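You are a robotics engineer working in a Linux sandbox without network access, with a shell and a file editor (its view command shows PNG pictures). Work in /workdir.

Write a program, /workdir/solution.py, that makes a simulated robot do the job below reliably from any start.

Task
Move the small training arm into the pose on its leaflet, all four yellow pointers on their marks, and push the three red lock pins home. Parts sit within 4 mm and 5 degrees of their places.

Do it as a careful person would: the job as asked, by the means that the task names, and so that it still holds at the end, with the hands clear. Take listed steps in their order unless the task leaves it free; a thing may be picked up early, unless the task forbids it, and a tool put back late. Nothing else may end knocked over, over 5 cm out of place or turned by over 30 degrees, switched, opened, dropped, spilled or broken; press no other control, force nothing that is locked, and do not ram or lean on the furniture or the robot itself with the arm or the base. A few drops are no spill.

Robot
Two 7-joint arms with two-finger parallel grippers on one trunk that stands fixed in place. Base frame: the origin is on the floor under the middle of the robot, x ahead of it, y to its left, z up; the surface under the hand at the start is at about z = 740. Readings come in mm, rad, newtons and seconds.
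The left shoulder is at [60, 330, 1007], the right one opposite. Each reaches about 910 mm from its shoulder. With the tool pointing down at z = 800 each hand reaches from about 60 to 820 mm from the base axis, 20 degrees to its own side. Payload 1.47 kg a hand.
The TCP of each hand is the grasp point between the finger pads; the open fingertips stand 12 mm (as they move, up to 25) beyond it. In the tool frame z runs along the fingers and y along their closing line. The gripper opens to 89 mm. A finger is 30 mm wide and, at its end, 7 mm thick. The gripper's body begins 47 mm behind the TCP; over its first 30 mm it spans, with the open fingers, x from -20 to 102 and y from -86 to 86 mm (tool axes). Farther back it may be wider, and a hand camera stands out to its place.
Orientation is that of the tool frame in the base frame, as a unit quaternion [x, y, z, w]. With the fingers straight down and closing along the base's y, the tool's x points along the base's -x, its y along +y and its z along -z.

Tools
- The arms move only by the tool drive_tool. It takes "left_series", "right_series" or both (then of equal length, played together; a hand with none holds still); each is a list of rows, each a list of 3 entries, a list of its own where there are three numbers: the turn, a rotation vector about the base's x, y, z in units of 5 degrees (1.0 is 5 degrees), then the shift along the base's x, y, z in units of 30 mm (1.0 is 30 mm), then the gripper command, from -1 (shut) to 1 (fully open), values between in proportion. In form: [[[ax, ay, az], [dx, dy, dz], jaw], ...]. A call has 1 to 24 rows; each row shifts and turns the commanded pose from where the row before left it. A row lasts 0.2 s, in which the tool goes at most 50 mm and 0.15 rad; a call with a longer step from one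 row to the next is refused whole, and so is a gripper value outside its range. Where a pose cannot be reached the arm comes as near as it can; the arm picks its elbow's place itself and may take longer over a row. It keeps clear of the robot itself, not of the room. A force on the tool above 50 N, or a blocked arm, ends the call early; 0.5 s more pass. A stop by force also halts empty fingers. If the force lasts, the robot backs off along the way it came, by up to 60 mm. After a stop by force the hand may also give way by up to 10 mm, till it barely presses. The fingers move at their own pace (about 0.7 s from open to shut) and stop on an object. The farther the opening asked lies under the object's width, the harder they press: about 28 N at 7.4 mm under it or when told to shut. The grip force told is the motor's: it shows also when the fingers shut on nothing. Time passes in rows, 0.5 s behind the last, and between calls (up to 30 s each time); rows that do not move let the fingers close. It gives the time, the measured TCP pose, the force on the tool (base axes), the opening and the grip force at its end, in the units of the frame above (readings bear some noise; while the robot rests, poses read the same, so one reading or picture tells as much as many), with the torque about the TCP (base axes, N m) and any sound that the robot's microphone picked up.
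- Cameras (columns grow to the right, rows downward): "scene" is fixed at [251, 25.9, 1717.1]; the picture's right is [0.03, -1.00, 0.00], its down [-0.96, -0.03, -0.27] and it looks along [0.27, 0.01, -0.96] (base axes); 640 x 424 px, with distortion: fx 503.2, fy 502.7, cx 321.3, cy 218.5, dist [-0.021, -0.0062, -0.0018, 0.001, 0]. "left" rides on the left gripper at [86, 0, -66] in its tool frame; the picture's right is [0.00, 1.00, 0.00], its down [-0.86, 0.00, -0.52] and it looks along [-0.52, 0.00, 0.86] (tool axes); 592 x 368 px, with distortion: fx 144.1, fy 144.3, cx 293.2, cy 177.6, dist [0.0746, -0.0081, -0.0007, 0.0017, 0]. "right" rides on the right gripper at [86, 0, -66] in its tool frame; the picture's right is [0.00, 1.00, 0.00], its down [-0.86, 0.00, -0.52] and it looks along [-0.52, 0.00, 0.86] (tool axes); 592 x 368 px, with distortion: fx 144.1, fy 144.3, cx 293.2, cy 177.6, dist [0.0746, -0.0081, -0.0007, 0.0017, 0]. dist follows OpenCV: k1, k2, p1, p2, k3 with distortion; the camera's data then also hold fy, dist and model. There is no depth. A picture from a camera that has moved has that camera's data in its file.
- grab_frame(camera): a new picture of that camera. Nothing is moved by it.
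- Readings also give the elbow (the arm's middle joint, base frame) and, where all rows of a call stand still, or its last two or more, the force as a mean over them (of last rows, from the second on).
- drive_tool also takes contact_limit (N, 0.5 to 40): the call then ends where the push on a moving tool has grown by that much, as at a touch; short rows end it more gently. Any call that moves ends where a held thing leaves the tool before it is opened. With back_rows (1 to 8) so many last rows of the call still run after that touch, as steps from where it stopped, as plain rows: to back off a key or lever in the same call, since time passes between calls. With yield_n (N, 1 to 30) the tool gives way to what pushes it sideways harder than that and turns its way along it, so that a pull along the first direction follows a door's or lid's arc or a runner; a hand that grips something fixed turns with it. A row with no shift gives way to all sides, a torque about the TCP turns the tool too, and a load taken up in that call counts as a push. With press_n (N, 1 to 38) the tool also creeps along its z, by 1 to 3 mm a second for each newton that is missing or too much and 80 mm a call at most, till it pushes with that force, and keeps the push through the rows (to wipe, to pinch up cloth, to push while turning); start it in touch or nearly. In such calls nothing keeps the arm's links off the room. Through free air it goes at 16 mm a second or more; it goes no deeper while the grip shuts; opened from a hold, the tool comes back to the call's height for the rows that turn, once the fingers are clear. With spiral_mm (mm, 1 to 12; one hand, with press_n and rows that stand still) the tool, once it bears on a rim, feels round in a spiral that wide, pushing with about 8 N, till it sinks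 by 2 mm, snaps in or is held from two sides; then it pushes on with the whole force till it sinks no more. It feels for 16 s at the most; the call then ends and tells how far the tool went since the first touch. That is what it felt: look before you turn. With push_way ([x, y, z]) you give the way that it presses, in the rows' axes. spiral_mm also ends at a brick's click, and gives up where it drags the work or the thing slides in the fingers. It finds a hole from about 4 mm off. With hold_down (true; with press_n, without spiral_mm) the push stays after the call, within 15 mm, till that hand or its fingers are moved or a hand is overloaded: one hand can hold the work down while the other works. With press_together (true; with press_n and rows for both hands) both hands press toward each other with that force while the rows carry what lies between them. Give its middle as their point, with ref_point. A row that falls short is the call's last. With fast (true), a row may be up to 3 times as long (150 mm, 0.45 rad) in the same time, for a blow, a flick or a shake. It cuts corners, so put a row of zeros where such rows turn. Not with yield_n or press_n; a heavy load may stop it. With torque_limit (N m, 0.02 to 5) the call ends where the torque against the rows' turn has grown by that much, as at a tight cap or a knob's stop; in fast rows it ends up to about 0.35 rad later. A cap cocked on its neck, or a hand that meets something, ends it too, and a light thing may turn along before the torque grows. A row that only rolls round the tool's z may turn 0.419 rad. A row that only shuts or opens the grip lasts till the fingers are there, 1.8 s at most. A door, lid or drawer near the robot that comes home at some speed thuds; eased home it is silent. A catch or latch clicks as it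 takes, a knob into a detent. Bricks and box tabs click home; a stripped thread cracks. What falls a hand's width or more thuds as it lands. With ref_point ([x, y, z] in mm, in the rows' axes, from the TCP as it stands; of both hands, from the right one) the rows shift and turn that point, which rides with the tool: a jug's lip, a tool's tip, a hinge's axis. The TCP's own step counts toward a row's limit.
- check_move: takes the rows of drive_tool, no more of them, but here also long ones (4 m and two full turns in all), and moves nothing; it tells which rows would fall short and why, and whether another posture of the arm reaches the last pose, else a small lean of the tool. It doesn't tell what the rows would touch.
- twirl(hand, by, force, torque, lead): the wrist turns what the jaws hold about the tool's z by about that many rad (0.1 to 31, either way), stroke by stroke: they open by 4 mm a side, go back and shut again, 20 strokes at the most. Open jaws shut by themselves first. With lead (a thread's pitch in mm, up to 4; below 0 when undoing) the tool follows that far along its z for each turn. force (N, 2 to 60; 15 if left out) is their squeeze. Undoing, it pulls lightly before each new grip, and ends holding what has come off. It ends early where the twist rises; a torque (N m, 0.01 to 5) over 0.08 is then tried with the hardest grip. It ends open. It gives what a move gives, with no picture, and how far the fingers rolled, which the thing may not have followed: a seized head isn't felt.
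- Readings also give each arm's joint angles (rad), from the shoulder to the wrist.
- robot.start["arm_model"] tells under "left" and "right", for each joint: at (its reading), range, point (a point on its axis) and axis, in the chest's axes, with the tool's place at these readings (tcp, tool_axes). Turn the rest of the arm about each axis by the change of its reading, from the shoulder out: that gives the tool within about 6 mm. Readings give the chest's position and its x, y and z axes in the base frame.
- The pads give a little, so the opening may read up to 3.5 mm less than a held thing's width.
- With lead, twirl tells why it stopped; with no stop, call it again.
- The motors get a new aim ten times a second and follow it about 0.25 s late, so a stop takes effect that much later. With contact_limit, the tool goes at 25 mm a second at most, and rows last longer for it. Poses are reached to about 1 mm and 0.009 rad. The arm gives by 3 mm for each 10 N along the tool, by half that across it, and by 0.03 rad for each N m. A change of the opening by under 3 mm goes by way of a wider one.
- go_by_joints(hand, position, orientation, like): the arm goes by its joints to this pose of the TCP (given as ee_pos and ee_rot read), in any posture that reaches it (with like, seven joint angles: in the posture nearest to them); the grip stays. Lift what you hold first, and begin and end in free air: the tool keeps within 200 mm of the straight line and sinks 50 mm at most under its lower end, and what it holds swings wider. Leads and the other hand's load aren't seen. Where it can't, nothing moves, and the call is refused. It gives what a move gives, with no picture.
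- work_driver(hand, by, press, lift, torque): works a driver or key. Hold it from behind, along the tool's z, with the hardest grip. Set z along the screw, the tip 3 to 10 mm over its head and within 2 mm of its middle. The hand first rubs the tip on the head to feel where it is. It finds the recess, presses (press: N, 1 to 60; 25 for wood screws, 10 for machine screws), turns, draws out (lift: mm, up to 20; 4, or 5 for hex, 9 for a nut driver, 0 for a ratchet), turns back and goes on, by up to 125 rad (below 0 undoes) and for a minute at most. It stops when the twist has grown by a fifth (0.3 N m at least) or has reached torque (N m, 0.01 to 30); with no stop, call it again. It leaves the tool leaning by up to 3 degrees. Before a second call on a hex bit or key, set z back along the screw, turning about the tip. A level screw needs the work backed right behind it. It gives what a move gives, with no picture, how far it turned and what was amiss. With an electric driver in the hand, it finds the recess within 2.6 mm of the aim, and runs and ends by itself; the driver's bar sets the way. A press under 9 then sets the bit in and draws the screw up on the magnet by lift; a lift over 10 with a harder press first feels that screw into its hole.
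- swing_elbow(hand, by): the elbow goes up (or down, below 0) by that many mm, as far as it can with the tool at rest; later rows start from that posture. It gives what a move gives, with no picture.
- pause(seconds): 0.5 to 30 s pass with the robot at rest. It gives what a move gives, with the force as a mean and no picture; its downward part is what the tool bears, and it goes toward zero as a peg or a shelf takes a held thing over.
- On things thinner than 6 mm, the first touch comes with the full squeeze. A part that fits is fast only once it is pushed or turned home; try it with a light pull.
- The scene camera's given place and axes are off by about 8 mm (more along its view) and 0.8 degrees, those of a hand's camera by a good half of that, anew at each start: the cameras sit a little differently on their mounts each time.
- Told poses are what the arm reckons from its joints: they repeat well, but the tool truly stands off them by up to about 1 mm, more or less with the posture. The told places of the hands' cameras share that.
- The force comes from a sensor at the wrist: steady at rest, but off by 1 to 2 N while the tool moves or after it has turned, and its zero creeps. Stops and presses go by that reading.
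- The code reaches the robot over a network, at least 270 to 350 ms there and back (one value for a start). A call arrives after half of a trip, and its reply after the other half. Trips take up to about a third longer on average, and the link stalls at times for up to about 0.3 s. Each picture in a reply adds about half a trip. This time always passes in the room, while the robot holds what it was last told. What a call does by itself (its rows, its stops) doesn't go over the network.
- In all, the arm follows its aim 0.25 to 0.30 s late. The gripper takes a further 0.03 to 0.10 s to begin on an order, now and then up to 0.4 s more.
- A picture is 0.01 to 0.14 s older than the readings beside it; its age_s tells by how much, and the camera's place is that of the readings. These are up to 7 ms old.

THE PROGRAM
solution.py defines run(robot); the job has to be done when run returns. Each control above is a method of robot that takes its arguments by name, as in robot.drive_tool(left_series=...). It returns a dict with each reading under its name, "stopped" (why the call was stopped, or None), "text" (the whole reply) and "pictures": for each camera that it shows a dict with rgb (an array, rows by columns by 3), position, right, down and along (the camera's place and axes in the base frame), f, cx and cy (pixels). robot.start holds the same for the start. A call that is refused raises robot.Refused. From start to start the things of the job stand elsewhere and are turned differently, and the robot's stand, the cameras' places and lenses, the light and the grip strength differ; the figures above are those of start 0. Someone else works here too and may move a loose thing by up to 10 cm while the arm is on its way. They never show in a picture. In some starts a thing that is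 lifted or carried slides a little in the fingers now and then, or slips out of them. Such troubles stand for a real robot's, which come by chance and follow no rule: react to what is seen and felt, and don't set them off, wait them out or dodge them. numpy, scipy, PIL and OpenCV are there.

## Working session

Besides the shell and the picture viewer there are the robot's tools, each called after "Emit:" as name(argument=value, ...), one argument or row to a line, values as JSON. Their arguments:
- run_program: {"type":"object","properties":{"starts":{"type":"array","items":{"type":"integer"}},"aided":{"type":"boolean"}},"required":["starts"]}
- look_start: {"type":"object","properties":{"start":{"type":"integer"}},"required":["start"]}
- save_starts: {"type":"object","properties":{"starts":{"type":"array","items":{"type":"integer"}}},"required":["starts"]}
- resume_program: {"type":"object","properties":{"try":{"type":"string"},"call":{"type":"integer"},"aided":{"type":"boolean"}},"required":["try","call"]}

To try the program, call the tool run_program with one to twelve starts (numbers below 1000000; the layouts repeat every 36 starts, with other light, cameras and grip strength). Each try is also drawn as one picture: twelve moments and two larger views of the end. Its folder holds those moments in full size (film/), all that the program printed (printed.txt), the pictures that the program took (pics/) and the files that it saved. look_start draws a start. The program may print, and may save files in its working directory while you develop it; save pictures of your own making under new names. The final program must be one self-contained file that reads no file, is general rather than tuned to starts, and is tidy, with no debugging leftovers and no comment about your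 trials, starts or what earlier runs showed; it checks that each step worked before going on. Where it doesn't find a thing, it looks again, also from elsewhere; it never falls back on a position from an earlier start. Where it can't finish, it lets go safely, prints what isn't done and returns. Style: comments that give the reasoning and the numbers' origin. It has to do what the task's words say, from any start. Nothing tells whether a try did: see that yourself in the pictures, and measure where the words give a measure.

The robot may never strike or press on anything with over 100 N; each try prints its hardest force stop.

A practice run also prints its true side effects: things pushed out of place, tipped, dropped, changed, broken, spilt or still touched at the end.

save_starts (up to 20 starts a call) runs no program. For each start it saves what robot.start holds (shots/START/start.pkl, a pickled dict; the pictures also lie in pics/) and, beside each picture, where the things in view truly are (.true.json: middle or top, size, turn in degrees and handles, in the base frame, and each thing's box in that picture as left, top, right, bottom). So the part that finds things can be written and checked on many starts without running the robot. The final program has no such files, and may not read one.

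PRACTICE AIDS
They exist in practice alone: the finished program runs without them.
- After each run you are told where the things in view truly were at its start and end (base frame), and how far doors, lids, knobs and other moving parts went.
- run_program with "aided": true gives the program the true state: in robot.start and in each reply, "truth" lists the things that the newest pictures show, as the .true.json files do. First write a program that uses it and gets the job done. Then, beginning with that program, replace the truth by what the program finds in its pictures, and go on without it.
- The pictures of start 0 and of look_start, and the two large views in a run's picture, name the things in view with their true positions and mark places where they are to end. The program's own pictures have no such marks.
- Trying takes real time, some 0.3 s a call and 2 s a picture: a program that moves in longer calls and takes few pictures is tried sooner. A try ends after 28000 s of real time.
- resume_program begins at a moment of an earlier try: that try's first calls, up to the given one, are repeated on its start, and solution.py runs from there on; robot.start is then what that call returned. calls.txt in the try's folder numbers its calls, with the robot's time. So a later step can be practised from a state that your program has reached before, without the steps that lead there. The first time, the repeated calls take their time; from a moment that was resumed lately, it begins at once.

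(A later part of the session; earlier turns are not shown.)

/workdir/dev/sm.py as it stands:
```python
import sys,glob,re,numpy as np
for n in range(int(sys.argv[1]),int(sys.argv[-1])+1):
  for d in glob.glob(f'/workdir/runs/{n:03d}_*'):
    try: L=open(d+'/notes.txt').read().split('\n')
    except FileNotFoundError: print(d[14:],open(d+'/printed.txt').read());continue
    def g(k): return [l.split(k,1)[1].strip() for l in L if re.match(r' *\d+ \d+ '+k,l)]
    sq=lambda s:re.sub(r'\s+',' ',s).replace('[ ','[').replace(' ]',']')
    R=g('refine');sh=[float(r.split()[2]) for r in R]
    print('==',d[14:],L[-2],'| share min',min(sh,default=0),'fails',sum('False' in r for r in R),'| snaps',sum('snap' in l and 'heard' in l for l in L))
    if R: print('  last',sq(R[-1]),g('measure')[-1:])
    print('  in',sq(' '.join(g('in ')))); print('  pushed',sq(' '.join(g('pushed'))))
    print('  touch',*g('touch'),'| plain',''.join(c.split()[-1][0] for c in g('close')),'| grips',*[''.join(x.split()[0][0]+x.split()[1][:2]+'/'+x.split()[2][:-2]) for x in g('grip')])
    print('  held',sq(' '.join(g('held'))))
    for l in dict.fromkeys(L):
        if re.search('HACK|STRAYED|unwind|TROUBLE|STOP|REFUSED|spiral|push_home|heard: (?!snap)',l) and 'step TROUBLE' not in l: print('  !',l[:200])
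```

Emit:
run_program(
  starts=[368,405,442,479,553,590,664,738,775,812,849,886],
  aided=true,
)

```text
start 368: the program ran to its end; ended at 442 s after 195 calls; force stops 0; side effects: none; picture: runs/025_start368/film.png
truly, at the start (base frame, mm): lock pin middle [746.0, 154.0, 748.0], turned 75.0 degrees; lock pin middle [545.0, 31.0, 748.0], turned 109.0 degrees; lock pin middle [615.0, -9.0, 748.0], turned -119.0 degrees; green forearm middle [667.0, -146.0, 903.0], turned to -96.0 degrees (shut -105.0, open 20.0); orange claw middle [626.0, -97.0, 829.0], turned to 45.0 degrees (shut -80.0, open 80.0); brass thumb nut middle [555.0, 335.0, 748.0], turned 90.0 degrees; blue upper arm middle [698.0, -182.0, 871.0], turned to 43.0 degrees (shut 30.0, open 120.0); brass thumb nut middle [549.0, 395.0, 748.0], turned 90.0 degrees; blue gear motor middle [655.0, 335.0, 751.0], turned -90.0 degrees; brass thumb nut middle [555.0, 455.0, 748.0], turned 90.0 degrees
truly, at the end (base frame, mm): lock pin middle [669.0, -272.0, 805.0], turned 151.0 degrees; lock pin middle [694.0, -192.0, 916.0], turned -90.0 degrees; lock pin middle [694.0, -207.0, 859.0], turned -90.0 degrees; brass thumb nut middle [555.0, 455.0, 748.0], turned 90.0 degrees; spacer sleeve middle [560.0, 530.0, 754.0], turned 90.0 degrees; brass thumb nut middle [549.0, 395.0, 748.0], turned 90.0 degrees; brass thumb nut middle [555.0, 335.0, 748.0], turned 90.0 degrees; black lead middle [625.0, -430.0, 743.0]; green forearm middle [725.0, -176.0, 947.0], turned to -50.0 degrees (shut -105.0, open 20.0); rover wheel middle [656.0, 415.0, 771.0], turned -180.0 degrees; blue upper arm middle [725.0, -200.0, 888.0], turned to 75.1 degrees (shut 30.0, open 120.0);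 red lead middle [625.0, -540.0, 743.0]; training arm turntable middle [724.0, -216.0, 819.0], turned to -0.4 degrees (shut -60.0, open 60.0); blue gear motor middle [655.0, 335.0, 751.0], turned -90.0 degrees
truly, parts that move: green forearm turns from -105 (shut) to 20 (open) degrees: -96 at the start, -96.2 to -49.3 on the way, -50 at the end; orange claw turns from -80 (shut) to 80 (open) degrees: 45 at the start, -60.8 to 45 on the way, -60.8 at the end; blue upper arm turns from 30 (shut) to 120 (open) degrees: 43 at the start, 42.8 to 75.4 on the way, 75.1 at the end; training arm turntable turns from -60 (shut) to 60 (open) degrees: 40 at the start, -1 to 40 on the way, -0.4 at the end
Done.

start 405: the program ran to its end; ended at 648 s after 314 calls; force stops 0; side effects: none; picture: runs/025_start405/film.png
truly, at the start (base frame, mm): lock pin middle [652.0, 127.0, 748.0], turned 125.0 degrees; lock pin middle [376.0, 148.0, 748.0], turned 8.0 degrees; lock pin middle [554.0, -35.0, 748.0], turned 52.0 degrees; green forearm middle [567.0, -146.0, 903.0], turned to -96.0 degrees (shut -105.0, open 20.0); blue upper arm middle [598.0, -182.0, 871.0], turned to 43.0 degrees (shut 30.0, open 120.0); training arm turntable middle [625.0, -216.0, 819.0], turned to 40.0 degrees (shut -60.0, open 60.0); orange claw middle [526.0, -97.0, 829.0], turned to 45.0 degrees (shut -80.0, open 80.0); black plug middle [622.0, -403.0, 746.0], turned -90.0 degrees; black lead middle [525.0, -430.0, 743.0]; black plug middle [622.0, -457.0, 746.0], turned -90.0 degrees; brass thumb nut middle [455.0, 335.0, 748.0], turned 90.0 degrees; blue gear motor middle [555.0, 335.0, 751.0], turned -90.0 degrees; red plug middle [622.0, -513.0, 746.0],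 turned -90.0 degrees; brass thumb nut middle [449.0, 395.0, 748.0], turned 90.0 degrees; leaflet middle [841.0, -79.0, 873.0], turned -97.0 degrees; red lead middle [525.0, -540.0, 743.0]
truly, at the end (base frame, mm): lock pin middle [594.0, -207.0, 859.0], turned -91.0 degrees; lock pin middle [594.0, -192.0, 916.0], turned -90.0 degrees; lock pin middle [569.0, -272.0, 805.0], turned 161.0 degrees; brass thumb nut middle [455.0, 455.0, 748.0], turned 90.0 degrees; spacer sleeve middle [460.0, 530.0, 754.0], turned 90.0 degrees; green forearm middle [625.0, -177.0, 947.0], turned to -50.3 degrees (shut -105.0, open 20.0); brass thumb nut middle [449.0, 395.0, 748.0], turned 90.0 degrees; blue upper arm middle [625.0, -200.0, 888.0], turned to 75.2 degrees (shut 30.0, open 120.0); black lead middle [525.0, -430.0, 743.0]; rover wheel middle [556.0, 415.0, 771.0], turned -180.0 degrees; brass thumb nut middle [455.0, 335.0, 748.0], turned 90.0 degrees; training arm turntable middle [624.0, -216.0, 819.0], turned to -0.4 degrees (shut -60.0, open 60.0); red lead middle [525.0, -540.0, 743.0]; orange claw middle [626.0, -86.0, 979.0], turned to -60.5 degrees (shut -80.0, open 80.0); blue gear motor middle [555.0, 335.0, 751.0], turned -90.0 degrees; black plug middle [622.0, -403.0, 746.0], turned -90.0 degrees
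truly, parts that move: green forearm turns from -105 (shut) to 20 (open) degrees: -96 at the start, -96.2 to -49.7 on the way, -50.3 at the end; blue upper arm turns from 30 (shut) to 120 (open) degrees: 43 at the start, 42.9 to 75.4 on the way, 75.2 at the end; training arm turntable turns from -60 (shut) to 60 (open) degrees: 40 at the start, -0.4 to 40 on the way, -0.4 at the end; orange claw turns from -80 (shut) to 80 (open) degrees: 45 at the start, -60.5 to 45 on the way, -60.5 at the end
Setback: the fingers came down on something
Setback: the fingers came down on something
Setback: the fingers came down on something
Setback: the fingers came down on something
Setback: the fingers came down on something
Done.

start 442: the program ran to its end; ended at 557 s after 238 calls; force stops 0; side effects: none; picture: runs/025_start442/film.png
truly, at the start (base frame, mm): lock pin middle [683.0, 67.0, 748.0], turned 22.0 degrees; lock pin middle [557.0, -85.0, 748.0], turned 85.0 degrees; lock pin middle [661.0, -102.0, 748.0], turned -77.0 degrees; brass thumb nut middle [505.0, 285.0, 748.0], turned 90.0 degrees; orange claw middle [576.0, -147.0, 829.0], turned to 45.0 degrees (shut -80.0, open 80.0); green forearm middle [617.0, -196.0, 903.0], turned to -96.0 degrees (shut -105.0, open 20.0); blue gear motor middle [605.0, 285.0, 751.0], turned -90.0 degrees; brass thumb nut middle [499.0, 345.0, 748.0], turned 90.0 degrees; blue upper arm middle [648.0, -233.0, 871.0], turned to 43.0 degrees (shut 30.0, open 120.0); rover wheel middle [606.0, 365.0, 771.0], turned -180.0 degrees; brass thumb nut middle [505.0, 405.0, 748.0], turned 90.0 degrees; radio module middle [715.0, 260.0, 760.0], turned -88.0 degrees; training arm turntable middle [675.0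, -266.0, 819.0], turned to 40.0 degrees (shut -60.0, open 60.0)
truly, at the end (base frame, mm): lock pin middle [644.0, -242.0, 916.0], turned 90.0 degrees; lock pin middle [619.0, -323.0, 805.0], turned -162.0 degrees; lock pin middle [644.0, -257.0, 859.0], turned -91.0 degrees; spacer sleeve middle [510.0, 480.0, 754.0], turned 90.0 degrees; green forearm middle [675.0, -226.0, 947.0], turned to -50.5 degrees (shut -105.0, open 20.0); brass thumb nut middle [505.0, 405.0, 748.0], turned 90.0 degrees; blue upper arm middle [675.0, -249.0, 888.0], turned to 74.5 degrees (shut 30.0, open 120.0); brass thumb nut middle [499.0, 345.0, 748.0], turned 90.0 degrees; black lead middle [575.0, -480.0, 743.0]; orange claw middle [676.0, -135.0, 978.0], turned to -59.3 degrees (shut -80.0, open 80.0); training arm turntable middle [674.0, -266.0, 819.0], turned to -0.5 degrees (shut -60.0, open 60.0); rover wheel middle [606.0, 365.0, 771.0], turned -180.0 degrees; brass thumb nut middle [505.0, 285.0, 748.0], turned 90.0 degrees; red lead middle [575.0, -590.0, 743.0]; rover chassis middle [680.0, 530.0, 780.0], turned -90.0 degrees; black plug middle [672.0, -453.0, 746.0], turned -90.0 degrees
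truly, parts that move: orange claw turns from -80 (shut) to 80 (open) degrees: 45 at the start, -59.3 to 45 on the way, -59.3 at the end; green forearm turns from -105 (shut) to 20 (open) degrees: -96 at the start, -96.3 to -49.5 on the way, -50.5 at the end; blue upper arm turns from 30 (shut) to 120 (open) degrees: 43 at the start, 42.7 to 75.1 on the way, 74.5 at the end; training arm turntable turns from -60 (shut) to 60 (open) degrees: 40 at the start, -0.5 to 40 on the way, -0.5 at the end
Setback: the wrist is out of reach
Setback: the pin is no longer where it was
Done.

start 479: the program ran to its end; ended at 494 s after 218 calls; force stops 0; side effects: none; picture: runs/025_start479/film.png
truly, at the start (base frame, mm): lock pin middle [533.0, 67.0, 748.0], turned -116.0 degrees; lock pin middle [759.0, 321.0, 748.0], turned 101.0 degrees; lock pin middle [462.0, 324.0, 748.0], turned -9.0 degrees; green forearm middle [567.0, 4.0, 903.0], turned to -96.0 degrees (shut -105.0, open 20.0); blue upper arm middle [598.0, -33.0, 871.0], turned to 43.0 degrees (shut 30.0, open 120.0); orange claw middle [526.0, 53.0, 829.0], turned to 45.0 degrees (shut -80.0, open 80.0); training arm turntable middle [625.0, -66.0, 819.0], turned to 40.0 degrees (shut -60.0, open 60.0); brass thumb nut middle [455.0, 485.0, 748.0], turned 90.0 degrees; blue gear motor middle [555.0, 485.0, 751.0], turned -90.0 degrees; brass thumb nut middle [449.0, 545.0, 748.0], turned 90.0 degrees; rover wheel middle [556.0, 565.0, 771.0], turned -180.0 degrees; radio module middle [665.0, 460.0, 760.0], turned -88.0 degrees; brass thumb nut middle [455.0, 605.0, 748.0], turned 90.0 degrees; black lead middle [525.0, -280.0, 743.0]; black plug middle [622.0, -253.0, 746.0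], turned -90.0 degrees; leaflet middle [818.0, 37.0, 873.0], turned -79.0 degrees
truly, at the end (base frame, mm): lock pin middle [594.0, -58.0, 859.0], turned 90.0 degrees; lock pin middle [569.0, -123.0, 805.0], turned -163.0 degrees; lock pin middle [594.0, -43.0, 916.0], turned -90.0 degrees; brass thumb nut middle [455.0, 485.0, 748.0], turned 90.0 degrees; brass thumb nut middle [449.0, 545.0, 748.0], turned 90.0 degrees; red lead middle [525.0, -390.0, 743.0]; brass thumb nut middle [455.0, 605.0, 748.0], turned 90.0 degrees; rover wheel middle [556.0, 565.0, 771.0], turned -180.0 degrees; black lead middle [525.0, -280.0, 743.0]; blue gear motor middle [555.0, 485.0, 751.0], turned -90.0 degrees; spacer sleeve middle [460.0, 680.0, 754.0], turned 90.0 degrees; red plug middle [622.0, -363.0, 746.0], turned -90.0 degrees; red plug middle [622.0, -417.0, 746.0], turned -90.0 degrees; black plug middle [622.0, -307.0, 746.0], turned -90.0 degrees; black plug middle [622.0, -253.0, 746.0], turned -90.0 degrees; radio module middle [665.0, 460.0, 760.0], turned -88.0 degrees
truly, parts that move: green forearm turns from -105 (shut) to 20 (open) degrees: -96 at the start, -96.2 to -49.1 on the way, -49.7 at the end; blue upper arm turns from 30 (shut) to 120 (open) degrees: 43 at the start, 42.9 to 76.1 on the way, 75.2 at the end; orange claw turns from -80 (shut) to 80 (open) degrees: 45 at the start, -60.5 to 45 on the way, -60.5 at the end; training arm turntable turns from -60 (shut) to 60 (open) degrees: 40 at the start, -0.4 to 40 on the way, -0.4 at the end
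Setback: the right hand did not arrive: stopped in row 22 (right hand): the held thing left the tool
Done.

start 553: the program ran to its end; ended at 468 s after 221 calls; force stops 0; side effects: none; picture: runs/025_start553/film.png
truly, at the start (base frame, mm): lock pin middle [629.0, -16.0, 748.0], turned -178.0 degrees; lock pin middle [445.0, -120.0, 748.0], turned 111.0 degrees; lock pin middle [458.0, -70.0, 748.0], turned 108.0 degrees; green forearm middle [567.0, -146.0, 903.0], turned to -96.0 degrees (shut -105.0, open 20.0); blue upper arm middle [598.0, -182.0, 871.0], turned to 43.0 degrees (shut 30.0, open 120.0); orange claw middle [526.0, -97.0, 829.0], turned to 45.0 degrees (shut -80.0, open 80.0); training arm turntable middle [625.0, -216.0, 819.0], turned to 40.0 degrees (shut -60.0, open 60.0); black lead middle [525.0, -430.0, 743.0]; brass thumb nut middle [455.0, 335.0, 748.0], turned 90.0 degrees; blue gear motor middle [555.0, 335.0, 751.0], turned -90.0 degrees; black plug middle [622.0, -403.0, 746.0], turned -90.0 degrees; brass thumb nut middle [449.0, 395.0, 748.0], turned 90.0 degrees
truly, at the end (base frame, mm): lock pin middle [594.0, -191.0, 916.0], turned -90.0 degrees; lock pin middle [569.0, -273.0, 805.0], turned -162.0 degrees; lock pin middle [594.0, -207.0, 859.0], turned -90.0 degrees; brass thumb nut middle [455.0, 455.0, 748.0], turned 90.0 degrees; spacer sleeve middle [460.0, 530.0, 754.0], turned 90.0 degrees; green forearm middle [625.0, -174.0, 947.0], turned to -50.4 degrees (shut -105.0, open 20.0); brass thumb nut middle [449.0, 395.0, 748.0], turned 90.0 degrees; blue upper arm middle [625.0, -199.0, 888.0], turned to 74.1 degrees (shut 30.0, open 120.0); black lead middle [525.0, -430.0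, 743.0]; rover wheel middle [556.0, 415.0, 771.0], turned -180.0 degrees; brass thumb nut middle [455.0, 335.0, 748.0], turned 90.0 degrees; training arm turntable middle [624.0, -216.0, 819.0], turned to -0.3 degrees (shut -60.0, open 60.0); red lead middle [525.0, -540.0, 743.0]; orange claw middle [626.0, -84.0, 977.0], turned to -60.3 degrees (shut -80.0, open 80.0); blue gear motor middle [555.0, 335.0, 751.0], turned -90.0 degrees; black plug middle [622.0, -403.0, 746.0], turned -90.0 degrees
truly, parts that move: green forearm turns from -105 (shut) to 20 (open) degrees: -96 at the start, -96.2 to -49.5 on the way, -50.4 at the end; blue upper arm turns from 30 (shut) to 120 (open) degrees: 43 at the start, 42.5 to 75.2 on the way, 74.1 at the end; orange claw turns from -80 (shut) to 80 (open) degrees: 45 at the start, -60.3 to 45 on the way, -60.3 at the end; training arm turntable turns from -60 (shut) to 60 (open) degrees: 40 at the start, -0.4 to 40 on the way, -0.3 at the end
Setback: the pin is no longer where it was
Setback: the pin is no longer where it was
Done.

start 590: the program ran to its end; ended at 471 s after 221 calls; force stops 0; side effects: none; picture: runs/025_start590/film.png
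truly, at the start (base frame, mm): lock pin middle [538.0, -109.0, 748.0], turned -124.0 degrees; lock pin middle [522.0, 162.0, 748.0], turned 84.0 degrees; lock pin middle [717.0, 179.0, 748.0], turned -75.0 degrees; green forearm middle [617.0, -96.0, 903.0], turned to -96.0 degrees (shut -105.0, open 20.0); blue upper arm middle [648.0, -132.0, 871.0], turned to 43.0 degrees (shut 30.0, open 120.0); orange claw middle [576.0, -47.0, 829.0], turned to 45.0 degrees (shut -80.0, open 80.0); spacer sleeve middle [510.0, 580.0, 754.0], turned 90.0 degrees; training arm turntable middle [675.0, -166.0, 819.0], turned to 40.0 degrees (shut -60.0, open 60.0); brass thumb nut middle [505.0, 505.0, 748.0], turned 90.0 degrees; brass thumb nut middle [499.0, 445.0, 748.0], turned 90.0 degrees; black lead middle [575.0, -380.0, 743.0]; brass thumb nut middle [505.0, 385.0, 748.0], turned 90.0 degrees; rover wheel middle [606.0, 465.0, 771.0], turned -180.0 degrees; black plug middle [672.0, -353.0, 746.0], turned -90.0 degrees; rover chassis middle [680.0, 630.0, 780.0], turned -90.0 degrees; blue gear motor middle [605.0, 385.0, 751.0], turned -90.0 degrees
truly, at the end (base frame, mm): lock pin middle [619.0, -222.0, 805.0], turned 160.0 degrees; lock pin middle [644.0, -141.0, 916.0], turned -90.0 degrees; lock pin middle [644.0, -157.0, 859.0], turned 89.0 degrees; brass thumb nut middle [499.0, 445.0, 748.0], turned 90.0 degrees; brass thumb nut middle [505.0, 505.0, 748.0], turned 90.0 degrees; spacer sleeve middle [510.0, 580.0, 754.0], turned 90.0 degrees; brass thumb nut middle [505.0, 385.0, 748.0], turned 90.0 degrees; black lead middle [575.0, -380.0, 743.0]; rover wheel middle [606.0, 465.0, 771.0], turned -180.0 degrees; red lead middle [575.0, -490.0, 743.0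]; green forearm middle [675.0, -125.0, 947.0], turned to -49.2 degrees (shut -105.0, open 20.0); blue gear motor middle [605.0, 385.0, 751.0], turned -90.0 degrees; blue upper arm middle [675.0, -149.0, 888.0], turned to 74.3 degrees (shut 30.0, open 120.0); black plug middle [672.0, -353.0, 746.0], turned -90.0 degrees; black plug middle [672.0, -407.0, 746.0], turned -90.0 degrees; training arm turntable middle [674.0, -166.0, 819.0], turned to -0.4 degrees (shut -60.0, open 60.0)
truly, parts that move: green forearm turns from -105 (shut) to 20 (open) degrees: -96 at the start, -96.2 to -48.7 on the way, -49.2 at the end; blue upper arm turns from 30 (shut) to 120 (open) degrees: 43 at the start, 42.9 to 75.2 on the way, 74.3 at the end; orange claw turns from -80 (shut) to 80 (open) degrees: 45 at the start, -60.3 to 45 on the way, -60.3 at the end; training arm turntable turns from -60 (shut) to 60 (open) degrees: 40 at the start, -1 to 40 on the way, -0.4 at the end
Setback: the right hand did not arrive: stopped in row 22 (right hand): the held thing left the tool
Done.

start 664: the program ran to its end; ended at 509 s after 233 calls; force stops 0; side effects: none; picture: runs/025_start664/film.png
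truly, at the start (base frame, mm): lock pin middle [488.0, -5.0, 748.0], turned 165.0 degrees; lock pin middle [555.0, -63.0, 748.0], turned 86.0 degrees; lock pin middle [681.0, 184.0, 748.0], turned 102.0 degrees; green forearm middle [617.0, -96.0, 903.0], turned to -96.0 degrees (shut -105.0, open 20.0); blue upper arm middle [648.0, -132.0, 871.0], turned to 43.0 degrees (shut 30.0, open 120.0); orange claw middle [576.0, -47.0, 829.0], turned to 45.0 degrees (shut -80.0, open 80.0); training arm turntable middle [675.0, -166.0, 819.0], turned to 40.0 degrees (shut -60.0, open 60.0); brass thumb nut middle [505.0, 385.0, 748.0], turned 90.0 degrees; black lead middle [575.0, -380.0, 743.0]; blue gear motor middle [605.0, 385.0, 751.0], turned -90.0 degrees; brass thumb nut middle [499.0, 445.0, 748.0], turned 90.0 degrees; black plug middle [672.0, -353.0, 746.0], turned -90.0 degrees; rover wheel middle [606.0, 465.0, 771.0], turned -180.0 degrees; black plug middle [672.0, -407.0, 746.0], turned -90.0 degrees
truly, at the end (base frame, mm): lock pin middle [644.0, -141.0, 916.0], turned -90.0 degrees; lock pin middle [619.0, -222.0, 805.0], turned 168.0 degrees; lock pin middle [644.0, -157.0, 859.0], turned -90.0 degrees; brass thumb nut middle [499.0, 445.0, 748.0], turned 90.0 degrees; brass thumb nut middle [505.0, 505.0, 748.0], turned 90.0 degrees; spacer sleeve middle [510.0, 580.0, 754.0], turned 90.0 degrees; brass thumb nut middle [505.0, 385.0, 748.0], turned 90.0 degrees; black lead middle [575.0, -380.0, 743.0]; rover wheel middle [606.0, 465.0, 771.0], turned -180.0 degrees; red lead middle [575.0, -490.0, 743.0]; green forearm middle [675.0, -124.0, 947.0], turned to -50.1 degrees (shut -105.0, open 20.0); blue gear motor middle [605.0, 385.0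, 751.0], turned -90.0 degrees; blue upper arm middle [675.0, -149.0, 887.0], turned to 74.0 degrees (shut 30.0, open 120.0); black plug middle [672.0, -407.0, 746.0], turned -90.0 degrees; black plug middle [672.0, -353.0, 746.0], turned -90.0 degrees; training arm turntable middle [674.0, -166.0, 819.0], turned to -0.4 degrees (shut -60.0, open 60.0)
truly, parts that move: green forearm turns from -105 (shut) to 20 (open) degrees: -96 at the start, -96.5 to -49.5 on the way, -50.1 at the end; blue upper arm turns from 30 (shut) to 120 (open) degrees: 43 at the start, 42.8 to 75.1 on the way, 74 at the end; orange claw turns from -80 (shut) to 80 (open) degrees: 45 at the start, -60.2 to 45 on the way, -60.2 at the end; training arm turntable turns from -60 (shut) to 60 (open) degrees: 40 at the start, -0.5 to 40 on the way, -0.4 at the end
Setback: the pin is no longer where it was
Setback: the pin is no longer where it was
Done.

start 738: the program ran to its end; ended at 529 s after 231 calls; force stops 0; side effects: none; picture: runs/025_start738/film.png
truly, at the start (base frame, mm): lock pin middle [480.0, 184.0, 748.0], turned 62.0 degrees; lock pin middle [550.0, 75.0, 748.0], turned -77.0 degrees; lock pin middle [684.0, 120.0, 748.0], turned -42.0 degrees; green forearm middle [567.0, -46.0, 903.0], turned to -96.0 degrees (shut -105.0, open 20.0); blue upper arm middle [598.0, -82.0, 871.0], turned to 43.0 degrees (shut 30.0, open 120.0); orange claw middle [526.0, 3.0, 829.0], turned to 45.0 degrees (shut -80.0, open 80.0); training arm turntable middle [625.0, -116.0, 819.0], turned to 40.0 degrees (shut -60.0, open 60.0); brass thumb nut middle [455.0, 435.0, 748.0], turned 90.0 degrees; blue gear motor middle [555.0, 435.0, 751.0], turned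 -90.0 degrees; black lead middle [525.0, -330.0, 743.0]
truly, at the end (base frame, mm): lock pin middle [594.0, -92.0, 916.0], turned -90.0 degrees; lock pin middle [593.0, -107.0, 859.0], turned -90.0 degrees; lock pin middle [569.0, -172.0, 805.0], turned -134.0 degrees; brass thumb nut middle [449.0, 495.0, 748.0], turned 90.0 degrees; brass thumb nut middle [455.0, 435.0, 748.0], turned 90.0 degrees; brass thumb nut middle [455.0, 555.0, 748.0], turned 90.0 degrees; rover wheel middle [556.0, 515.0, 771.0], turned -180.0 degrees; black lead middle [525.0, -330.0, 743.0]; red lead middle [525.0, -440.0, 743.0]; spacer sleeve middle [460.0, 630.0, 754.0], turned 90.0 degrees; blue gear motor middle [555.0, 435.0, 751.0], turned -90.0 degrees; black plug middle [622.0, -357.0, 746.0], turned -90.0 degrees; red plug middle [622.0, -413.0, 746.0], turned -90.0 degrees; black plug middle [622.0, -303.0, 746.0], turned -90.0 degrees; red plug middle [622.0, -467.0, 746.0], turned -90.0 degrees; green forearm middle [625.0, -77.0, 947.0], turned to -50.1 degrees (shut -105.0, open 20.0)
truly, parts that move: green forearm turns from -105 (shut) to 20 (open) degrees: -96 at the start, -96.3 to -49.5 on the way, -50.1 at the end; blue upper arm turns from 30 (shut) to 120 (open) degrees: 43 at the start, 42.9 to 75.5 on the way, 75.2 at the end; orange claw turns from -80 (shut) to 80 (open) degrees: 45 at the start, -60.6 to 45 on the way, -60.6 at the end; training arm turntable turns from -60 (shut) to 60 (open) degrees: 40 at the start, -0.4 to 40.2 on the way, -0.4 at the end
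Setback: the pin is no longer where it was
Setback: the right hand did not arrive: stopped in row 14 (right hand): the held thing left the tool
Done.

start 775: the program ran to its end; ended at 480 s after 212 calls; force stops 0; side effects: none; picture: runs/025_start775/film.png
truly, at the start (base frame, mm): lock pin middle [616.0, 103.0, 748.0], turned 87.0 degrees; lock pin middle [500.0, 165.0, 748.0], turned 169.0 degrees; lock pin middle [685.0, 172.0, 748.0], turned -11.0 degrees; green forearm middle [567.0, 4.0, 903.0], turned to -96.0 degrees (shut -105.0, open 20.0); blue upper arm middle [598.0, -33.0, 871.0], turned to 43.0 degrees (shut 30.0, open 120.0); orange claw middle [526.0, 53.0, 829.0], turned to 45.0 degrees (shut -80.0, open 80.0); training arm turntable middle [625.0, -66.0, 819.0], turned to 40.0 degrees (shut -60.0, open 60.0); black lead middle [525.0, -280.0, 743.0]; brass thumb nut middle [455.0, 485.0, 748.0], turned 90.0 degrees; black plug middle [622.0, -253.0, 746.0], turned -90.0 degrees; blue gear motor middle [555.0, 485.0, 751.0], turned -90.0 degrees; black plug middle [622.0, -307.0, 746.0], turned -90.0 degrees; radio module middle [665.0, 460.0, 760.0], turned -88.0 degrees; red lead middle [525.0, -390.0, 743.0]; brass thumb nut middle [449.0, 545.0, 748.0], turned 90.0 degrees; rover wheel middle [556.0, 565.0, 771.0], turned -180.0 degrees
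truly, at the end (base frame, mm): lock pin middle [569.0, -123.0, 805.0], turned -163.0 degrees; lock pin middle [594.0, -40.0, 915.0], turned -90.0 degrees; lock pin middle [594.0, -57.0, 859.0], turned -90.0 degrees; red lead middle [525.0, -390.0, 743.0]; rover wheel middle [556.0, 565.0, 771.0], turned -180.0 degrees; black lead middle [525.0, -280.0, 743.0]; blue gear motor middle [555.0, 485.0, 751.0], turned -90.0 degrees; red plug middle [622.0, -363.0, 746.0], turned -90.0 degrees; red plug middle [622.0, -417.0, 746.0], turned -90.0 degrees; black plug middle [622.0, -307.0, 746.0], turned -90.0 degrees; black plug middle [622.0, -253.0, 746.0], turned -90.0 degrees; radio module middle [665.0, 460.0, 760.0], turned -88.0 degrees; blue upper arm middle [625.0, -49.0, 887.0], turned to 73.5 degrees (shut 30.0, open 120.0); green forearm middle [625.0, -24.0, 946.0], turned to -49.9 degrees (shut -105.0, open 20.0); driver module middle [675.0, 580.0, 750.0], turned -84.0 degrees
truly, parts that move: green forearm turns from -105 (shut) to 20 (open) degrees: -96 at the start, -96.2 to -49.4 on the way, -49.9 at the end; blue upper arm turns from 30 (shut) to 120 (open) degrees: 43 at the start, 42.8 to 75.1 on the way, 73.5 at the end; orange claw turns from -80 (shut) to 80 (open) degrees: 45 at the start, -60.2 to 45 on the way, -60.2 at the end; training arm turntable turns from -60 (shut) to 60 (open) degrees: 40 at the start, -0.6 to 40 on the way, -0.4 at the end
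Done.

start 812: the program ran to its end; ended at 411 s after 192 calls; force stops 0; side effects: none; picture: runs/025_start812/film.png
truly, at the start (base frame, mm): lock pin middle [683.0, -44.0, 748.0], turned -34.0 degrees; lock pin middle [663.0, -235.0, 748.0], turned 3.0 degrees; lock pin middle [531.0, -153.0, 748.0], turned 54.0 degrees; green forearm middle [617.0, -296.0, 903.0], turned to -96.0 degrees (shut -105.0, open 20.0); orange claw middle [576.0, -247.0, 829.0], turned to 45.0 degrees (shut -80.0, open 80.0); blue upper arm middle [648.0, -332.0, 871.0], turned to 43.0 degrees (shut 30.0, open 120.0); brass thumb nut middle [505.0, 185.0, 748.0], turned 90.0 degrees; brass thumb nut middle [499.0, 245.0, 748.0], turned 90.0 degrees; training arm turntable middle [675.0, -366.0, 819.0], turned to 40.0 degrees (shut -60.0, open 60.0); blue gear motor middle [605.0, 185.0, 751.0], turned -90.0 degrees; rover wheel middle [606.0, 265.0, 771.0], turned -180.0 degrees; brass thumb nut middle [505.0, 305.0, 748.0], turned 90.0 degrees
truly, at the end (base frame, mm): lock pin middle [644.0, -343.0, 916.0], turned -91.0 degrees; lock pin middle [644.0, -358.0, 859.0], turned -90.0 degrees; lock pin middle [619.0, -422.0, 805.0], turned 137.0 degrees; green forearm middle [675.0, -328.0, 948.0], turned to -49.8 degrees (shut -105.0, open 20.0); orange claw middle [676.0, -238.0, 982.0], turned to -60.2 degrees (shut -80.0, open 80.0); blue upper arm middle [675.0, -350.0, 888.0], turned to 75.7 degrees (shut 30.0, open 120.0); spacer sleeve middle [510.0, 380.0, 754.0], turned 90.0 degrees; training arm turntable middle [674.0, -366.0, 819.0], turned to -0.4 degrees (shut -60.0, open 60.0); brass thumb nut middle [505.0, 305.0, 748.0], turned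 90.0 degrees; brass thumb nut middle [499.0, 245.0, 748.0], turned 90.0 degrees; black lead middle [575.0, -580.0, 743.0]; rover chassis middle [680.0, 430.0, 780.0], turned -90.0 degrees; rover wheel middle [606.0, 265.0, 771.0], turned -180.0 degrees; brass thumb nut middle [505.0, 185.0, 748.0], turned 90.0 degrees
truly, parts that move: green forearm turns from -105 (shut) to 20 (open) degrees: -96 at the start, -96.2 to -49.3 on the way, -49.8 at the end; orange claw turns from -80 (shut) to 80 (open) degrees: 45 at the start, -60.2 to 45 on the way, -60.2 at the end; blue upper arm turns from 30 (shut) to 120 (open) degrees: 43 at the start, 42.8 to 75.8 on the way, 75.7 at the end; training arm turntable turns from -60 (shut) to 60 (open) degrees: 40 at the start, -0.6 to 40 on the way, -0.4 at the end
Done.

start 849: the program ran to its end; ended at 476 s after 214 calls; force stops 0; side effects: none; picture: runs/025_start849/film.png
truly, at the start (base frame, mm): lock pin middle [619.0, 277.0, 748.0], turned -110.0 degrees; lock pin middle [400.0, 50.0, 748.0], turned 59.0 degrees; lock pin middle [629.0, 70.0, 748.0], turned 41.0 degrees; green forearm middle [567.0, -46.0, 903.0], turned to -96.0 degrees (shut -105.0, open 20.0); blue upper arm middle [598.0, -83.0, 871.0], turned to 43.0 degrees (shut 30.0, open 120.0); orange claw middle [526.0, 3.0, 829.0], turned to 45.0 degrees (shut -80.0, open 80.0); training arm turntable middle [625.0, -116.0, 819.0], turned to 40.0 degrees (shut -60.0, open 60.0); brass thumb nut middle [455.0, 435.0, 748.0], turned 90.0 degrees; black lead middle [525.0, -330.0, 743.0]; blue gear motor middle [555.0, 435.0, 751.0], turned -90.0 degrees; black plug middle [622.0, -303.0, 746.0], turned -90.0 degrees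; radio module middle [665.0, 410.0, 760.0], turned -88.0 degrees; brass thumb nut middle [449.0, 495.0, 748.0], turned 90.0 degrees; rover wheel middle [556.0, 515.0, 771.0], turned -180.0 degrees; black plug middle [622.0, -357.0, 746.0], turned -90.0 degrees; leaflet middle [815.0, 108.0, 873.0], turned -81.0 degrees
truly, at the end (base frame, mm): lock pin middle [569.0, -173.0, 805.0], turned 176.0 degrees; lock pin middle [594.0, -92.0, 916.0], turned 90.0 degrees; lock pin middle [594.0, -107.0, 859.0], turned -91.0 degrees; brass thumb nut middle [449.0, 495.0, 748.0], turned 90.0 degrees; brass thumb nut middle [455.0, 435.0, 748.0], turned 90.0 degrees; brass thumb nut middle [455.0, 555.0, 748.0], turned 90.0 degrees; rover wheel middle [556.0, 515.0, 771.0], turned -180.0 degrees; black lead middle [525.0, -330.0, 743.0]; red lead middle [525.0, -440.0, 743.0]; blue gear motor middle [555.0, 435.0, 751.0], turned -90.0 degrees; black plug middle [622.0, -357.0, 746.0], turned -90.0 degrees; red plug middle [622.0, -413.0, 746.0], turned -90.0 degrees; black plug middle [622.0, -303.0, 746.0], turned -90.0 degrees; green forearm middle [625.0, -77.0, 947.0], turned to -49.1 degrees (shut -105.0, open 20.0); red plug middle [622.0, -467.0, 746.0], turned -90.0 degrees; blue upper arm middle [625.0, -100.0, 888.0], turned to 74.9 degrees (shut 30.0, open 120.0)
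truly, parts that move: green forearm turns from -105 (shut) to 20 (open) degrees: -96 at the start, -96.2 to -48.7 on the way, -49.1 at the end; blue upper arm turns from 30 (shut) to 120 (open) degrees: 43 at the start, 42.9 to 75.2 on the way, 74.9 at the end; orange claw turns from -80 (shut) to 80 (open) degrees: 45 at the start, -60.7 to 45 on the way, -60.7 at the end; training arm turntable turns from -60 (shut) to 60 (open) degrees: 40 at the start, -0.4 to 40.2 on the way, -0.4 at the end
Setback: the right hand did not arrive: stopped in row 6 (right hand): the held thing left the tool
Done.

start 886: the program ran to its end; ended at 452 s after 211 calls; force stops 0; side effects: none; picture: runs/025_start886/film.png
truly, at the start (base frame, mm): lock pin middle [427.0, 11.0, 748.0], turned 164.0 degrees; lock pin middle [430.0, 260.0, 748.0], turned -115.0 degrees; lock pin middle [496.0, 246.0, 748.0], turned 140.0 degrees; green forearm middle [567.0, -46.0, 903.0], turned to -96.0 degrees (shut -105.0, open 20.0); orange claw middle [526.0, 3.0, 829.0], turned to 45.0 degrees (shut -80.0, open 80.0); blue upper arm middle [598.0, -83.0, 871.0], turned to 43.0 degrees (shut 30.0, open 120.0); training arm turntable middle [625.0, -116.0, 819.0], turned to 40.0 degrees (shut -60.0, open 60.0); brass thumb nut middle [455.0, 435.0, 748.0], turned 90.0 degrees; blue gear motor middle [555.0, 435.0, 751.0], turned -90.0 degrees; brass thumb nut middle [449.0, 495.0, 748.0], turned 90.0 degrees; rover wheel middle [556.0, 515.0, 771.0], turned -180.0 degrees; brass thumb nut middle [455.0, 555.0, 748.0], turned 90.0 degrees
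truly, at the end (base frame, mm): lock pin middle [569.0, -173.0, 805.0], turned 164.0 degrees; lock pin middle [594.0, -92.0, 916.0], turned -90.0 degrees; lock pin middle [594.0, -107.0, 859.0], turned 91.0 degrees; brass thumb nut middle [449.0, 495.0, 748.0], turned 90.0 degrees; brass thumb nut middle [455.0, 435.0, 748.0], turned 90.0 degrees; brass thumb nut middle [455.0, 555.0, 748.0], turned 90.0 degrees; rover wheel middle [556.0, 515.0, 771.0], turned -180.0 degrees; black lead middle [525.0, -330.0, 743.0]; red lead middle [525.0, -440.0, 743.0]; spacer sleeve middle [460.0, 630.0, 754.0], turned 90.0 degrees; blue gear motor middle [555.0, 435.0, 751.0], turned -90.0 degrees; black plug middle [622.0, -357.0, 746.0], turned -90.0 degrees; red plug middle [622.0, -413.0, 746.0], turned -90.0 degrees; black plug middle [622.0, -303.0, 746.0], turned -90.0 degrees; red plug middle [622.0, -467.0, 746.0], turned -90.0 degrees; green forearm middle [625.0, -76.0, 947.0], turned to -50.6 degrees (shut -105.0, open 20.0)
truly, parts that move: green forearm turns from -105 (shut) to 20 (open) degrees: -96 at the start, -96.2 to -49.8 on the way, -50.6 at the end; orange claw turns from -80 (shut) to 80 (open) degrees: 45 at the start, -60.3 to 45 on the way, -60.3 at the end; blue upper arm turns from 30 (shut) to 120 (open) degrees: 43 at the start, 42.8 to 76.1 on the way, 74.7 at the end; training arm turntable turns from -60 (shut) to 60 (open) degrees: 40 at the start, -0.4 to 40 on the way, -0.3 at the end
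Setback: the pin is no longer where it was
Setback: the pin is no longer where it was
Done.
```

```bash
cd /workdir/dev && python sm.py 25 | grep -v "^  pushed\|^  last\|^  in\|^  held\|it sank\|the held thing left the tool;" | cut -c1-170; grep "pushed\|spiral\| in \|measure {'" ../runs/025_start738/notes.txt | cut -c1-120
```

```text
== 025_start479   494 218 cpu 38.36 | share min 0.71 fails 0 | snaps 3
  touch 0.78 0.1 0.1 -0.1 -0.2 | plain TFTTTTT | grips l48/20 r16/15 r16/15 r16/15 r16/15
  !   354 155 ['heard: thud']
  !   354 155 insert TROUBLE the right hand did not arrive: stopped in row 22 (right hand): the held thing left the tool
== 025_start553   468 221 cpu 37.47 | share min 0.67 fails 0 | snaps 3
  touch 0.24 -0.04 0.2 0.1 0.1 | plain TTTTTT | grips r16/0 r16/15 r16/20 r16/30 r16/15 r16/15 r16/15
  !   202 94 pick TROUBLE the pin is no longer where it was
  !   237 111 pick TROUBLE the pin is no longer where it was
  !   324 151 spiral [2.4 0.8 1.3]
== 025_start368   441 195 cpu 32.49 | share min 0.72 fails 0 | snaps 3
  touch 1.1 0.1 0.4 0.6 | plain TTTT | grips l16/15 r16/15 r16/15 r16/15
  !   293 127 spiral [-4.1  2.5  5. ]
== 025_start812   411 192 cpu 36.35 | share min 0.66 fails 0 | snaps 3
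  touch 0.8 1.0 0.7 0.9 -0.1 | plain TFTTTT | grips r16/15 r16/20 r16/15 r16/15 r16/15
  !   250 113 unwind right True [ 0.  0. -0.  0. -0. -0.  0.]
== 025_start590   470 221 cpu 36.26 | share min 0.69 fails 0 | snaps 3
  touch 0.1 -0.1 0.2 0.1 0.1 0.2 | plain TTTTT | grips l16/15 r16/15 r16/15 r16/15 l16/15 r16/15
  !   289 129 ['heard: thud']
  !   289 129 insert TROUBLE the right hand did not arrive: stopped in row 22 (right hand): the held thing left the tool
  !   370 174 STRAYED right [-1.6  0.1  2.4  2.1 -0.4  0.8 -1.4] [ 466.3   23.2 1020.9]
== 025_start775   480 212 cpu 34.76 | share min 0.72 fails 0 | snaps 3
  touch 0.2 -0.36 0.1 -0.2 0.1 0.2 | plain TTTTT | grips r16/15 l16/0 r16/15 r16/15 l16/15 r16/15
== 025_start738   528 231 cpu 38.17 | share min 0.74 fails 0 | snaps 3
  touch -0.36 -0.3 -0.1 -0.1 0.0 -0.1 | plain TTTTTTT | grips r16/0 l16/0 r16/15 r16/15 r16/15 r16/15 r16/15
  !    99 44 pick TROUBLE the pin is no longer where it was
  !   298 137 insert TROUBLE the right hand did not arrive: stopped in row 14 (right hand): the held thing left the tool
  !   432 192 spiral [-0.2 -0.1  0.1]
== 025_start405   647 314 cpu 50.05 | share min 0.73 fails 0 | snaps 3
  touch 0.98 0.04 14.7 15.14 14.9 14.24 6.9 3.26 -0.2 0.1 -0.3 | plain TTTTTTTTTT | grips r48/20 l16/0 r16/15 r16/0 r16/15 r16/0 r16/15 r16/30 r16/15 r16/15 r16/15
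  !   261 119 pick TROUBLE the fingers came down on something
  !   303 138 pick TROUBLE the fingers came down on something
  !   337 156 pick TROUBLE the fingers came down on something
  !   373 175 pick TROUBLE the fingers came down on something
  !   411 194 pick TROUBLE the fingers came down on something
== 025_start442   556 238 cpu 45.05 | share min 0.74 fails 0 | snaps 3
  touch 0.64 1.18 0.2 0.6 0.6 -0.1 | plain FTTTTTTT | grips r16/0 r48/20 l16/15 r16/15 r16/15 r16/15 r16/15
  !   201 88 unwind right True [-0.  0.  0. -0.  0. -0. -0.]
  !   242 107 turn_joint TROUBLE the wrist is out of reach
  !   468 201 pick TROUBLE the pin is no longer where it was
  !   502 213 unwind right True [ 0. -0.  0.  0. -0. -0.  0.]
== 025_start886   452 211 cpu 36.8 | share min 0.67 fails 0 | snaps 3
  touch 0.1 0.14 0.2 0.3 | plain TTTTT | grips r16/15 l16/20 l16/0 r16/15 r16/15 r16/15
  !   227 101 pick TROUBLE the pin is no longer where it was
  !   300 136 pick TROUBLE the pin is no longer where it was
== 025_start849   476 214 cpu 36.81 | share min 0.71 fails 0 | snaps 3
  touch -0.4 0.24 -0.4 -0.1 -0.4 -0.3 | plain TTTTTT | grips r16/15 l16/0 r16/15 r16/15 r16/15 r16/15
  !   383 176 pick TROUBLE the right hand did not arrive: stopped in row 6 (right hand): the held thing left the tool
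== 025_start664   508 233 cpu 40.13 | share min 0.73 fails 0 | snaps 3
  touch -0.6 0.1 0.2 0.3 0.2 | plain TTTTTTT | grips r16/55 l16/20 l16/15 r16/15 r16/15 r16/15 r16/15
  !    48 21 pick TROUBLE the pin is no longer where it was
  !    99 44 pick TROUBLE the pin is no longer where it was
  !   130 56 unwind right True [-0.  0.  0.  0.  0. -0. -0.]
  298 137 STOP stopped in row 14 (right hand): the held thing left the tool; the commanded pose is now the measured one
  298 137 insert TROUBLE the right hand did not arrive: stopped in row 14 (right hand): the held thing left the tool
  298 137 step TROUBLE the right hand did not arrive: stopped in row 14 (right hand): the held thing left the tool
  357 163 in [-8.5 -0.  -0.4]
  361 164 pushed 12 [ 2.6  0.1 -0.3]
  379 173 measure {'turntable': 1.7}
  421 191 in [-14.1  -0.8   0.2]
  432 192 STOP stopped in row 2 (right hand): it sank and bears again, or is held from two sides; the commanded pose is 
  432 192 spiral [-0.2 -0.1  0.1]
  455 202 measure {'turntable': 2.8, 'shoulder': -0.0}
  498 220 in [-9.   0.4  0. ]
  501 221 pushed 12 [ 0.8  0.9 -0. ]
  522 230 measure {'turntable': 3.0, 'shoulder': -0.3, 'elbow': -1.2}
```

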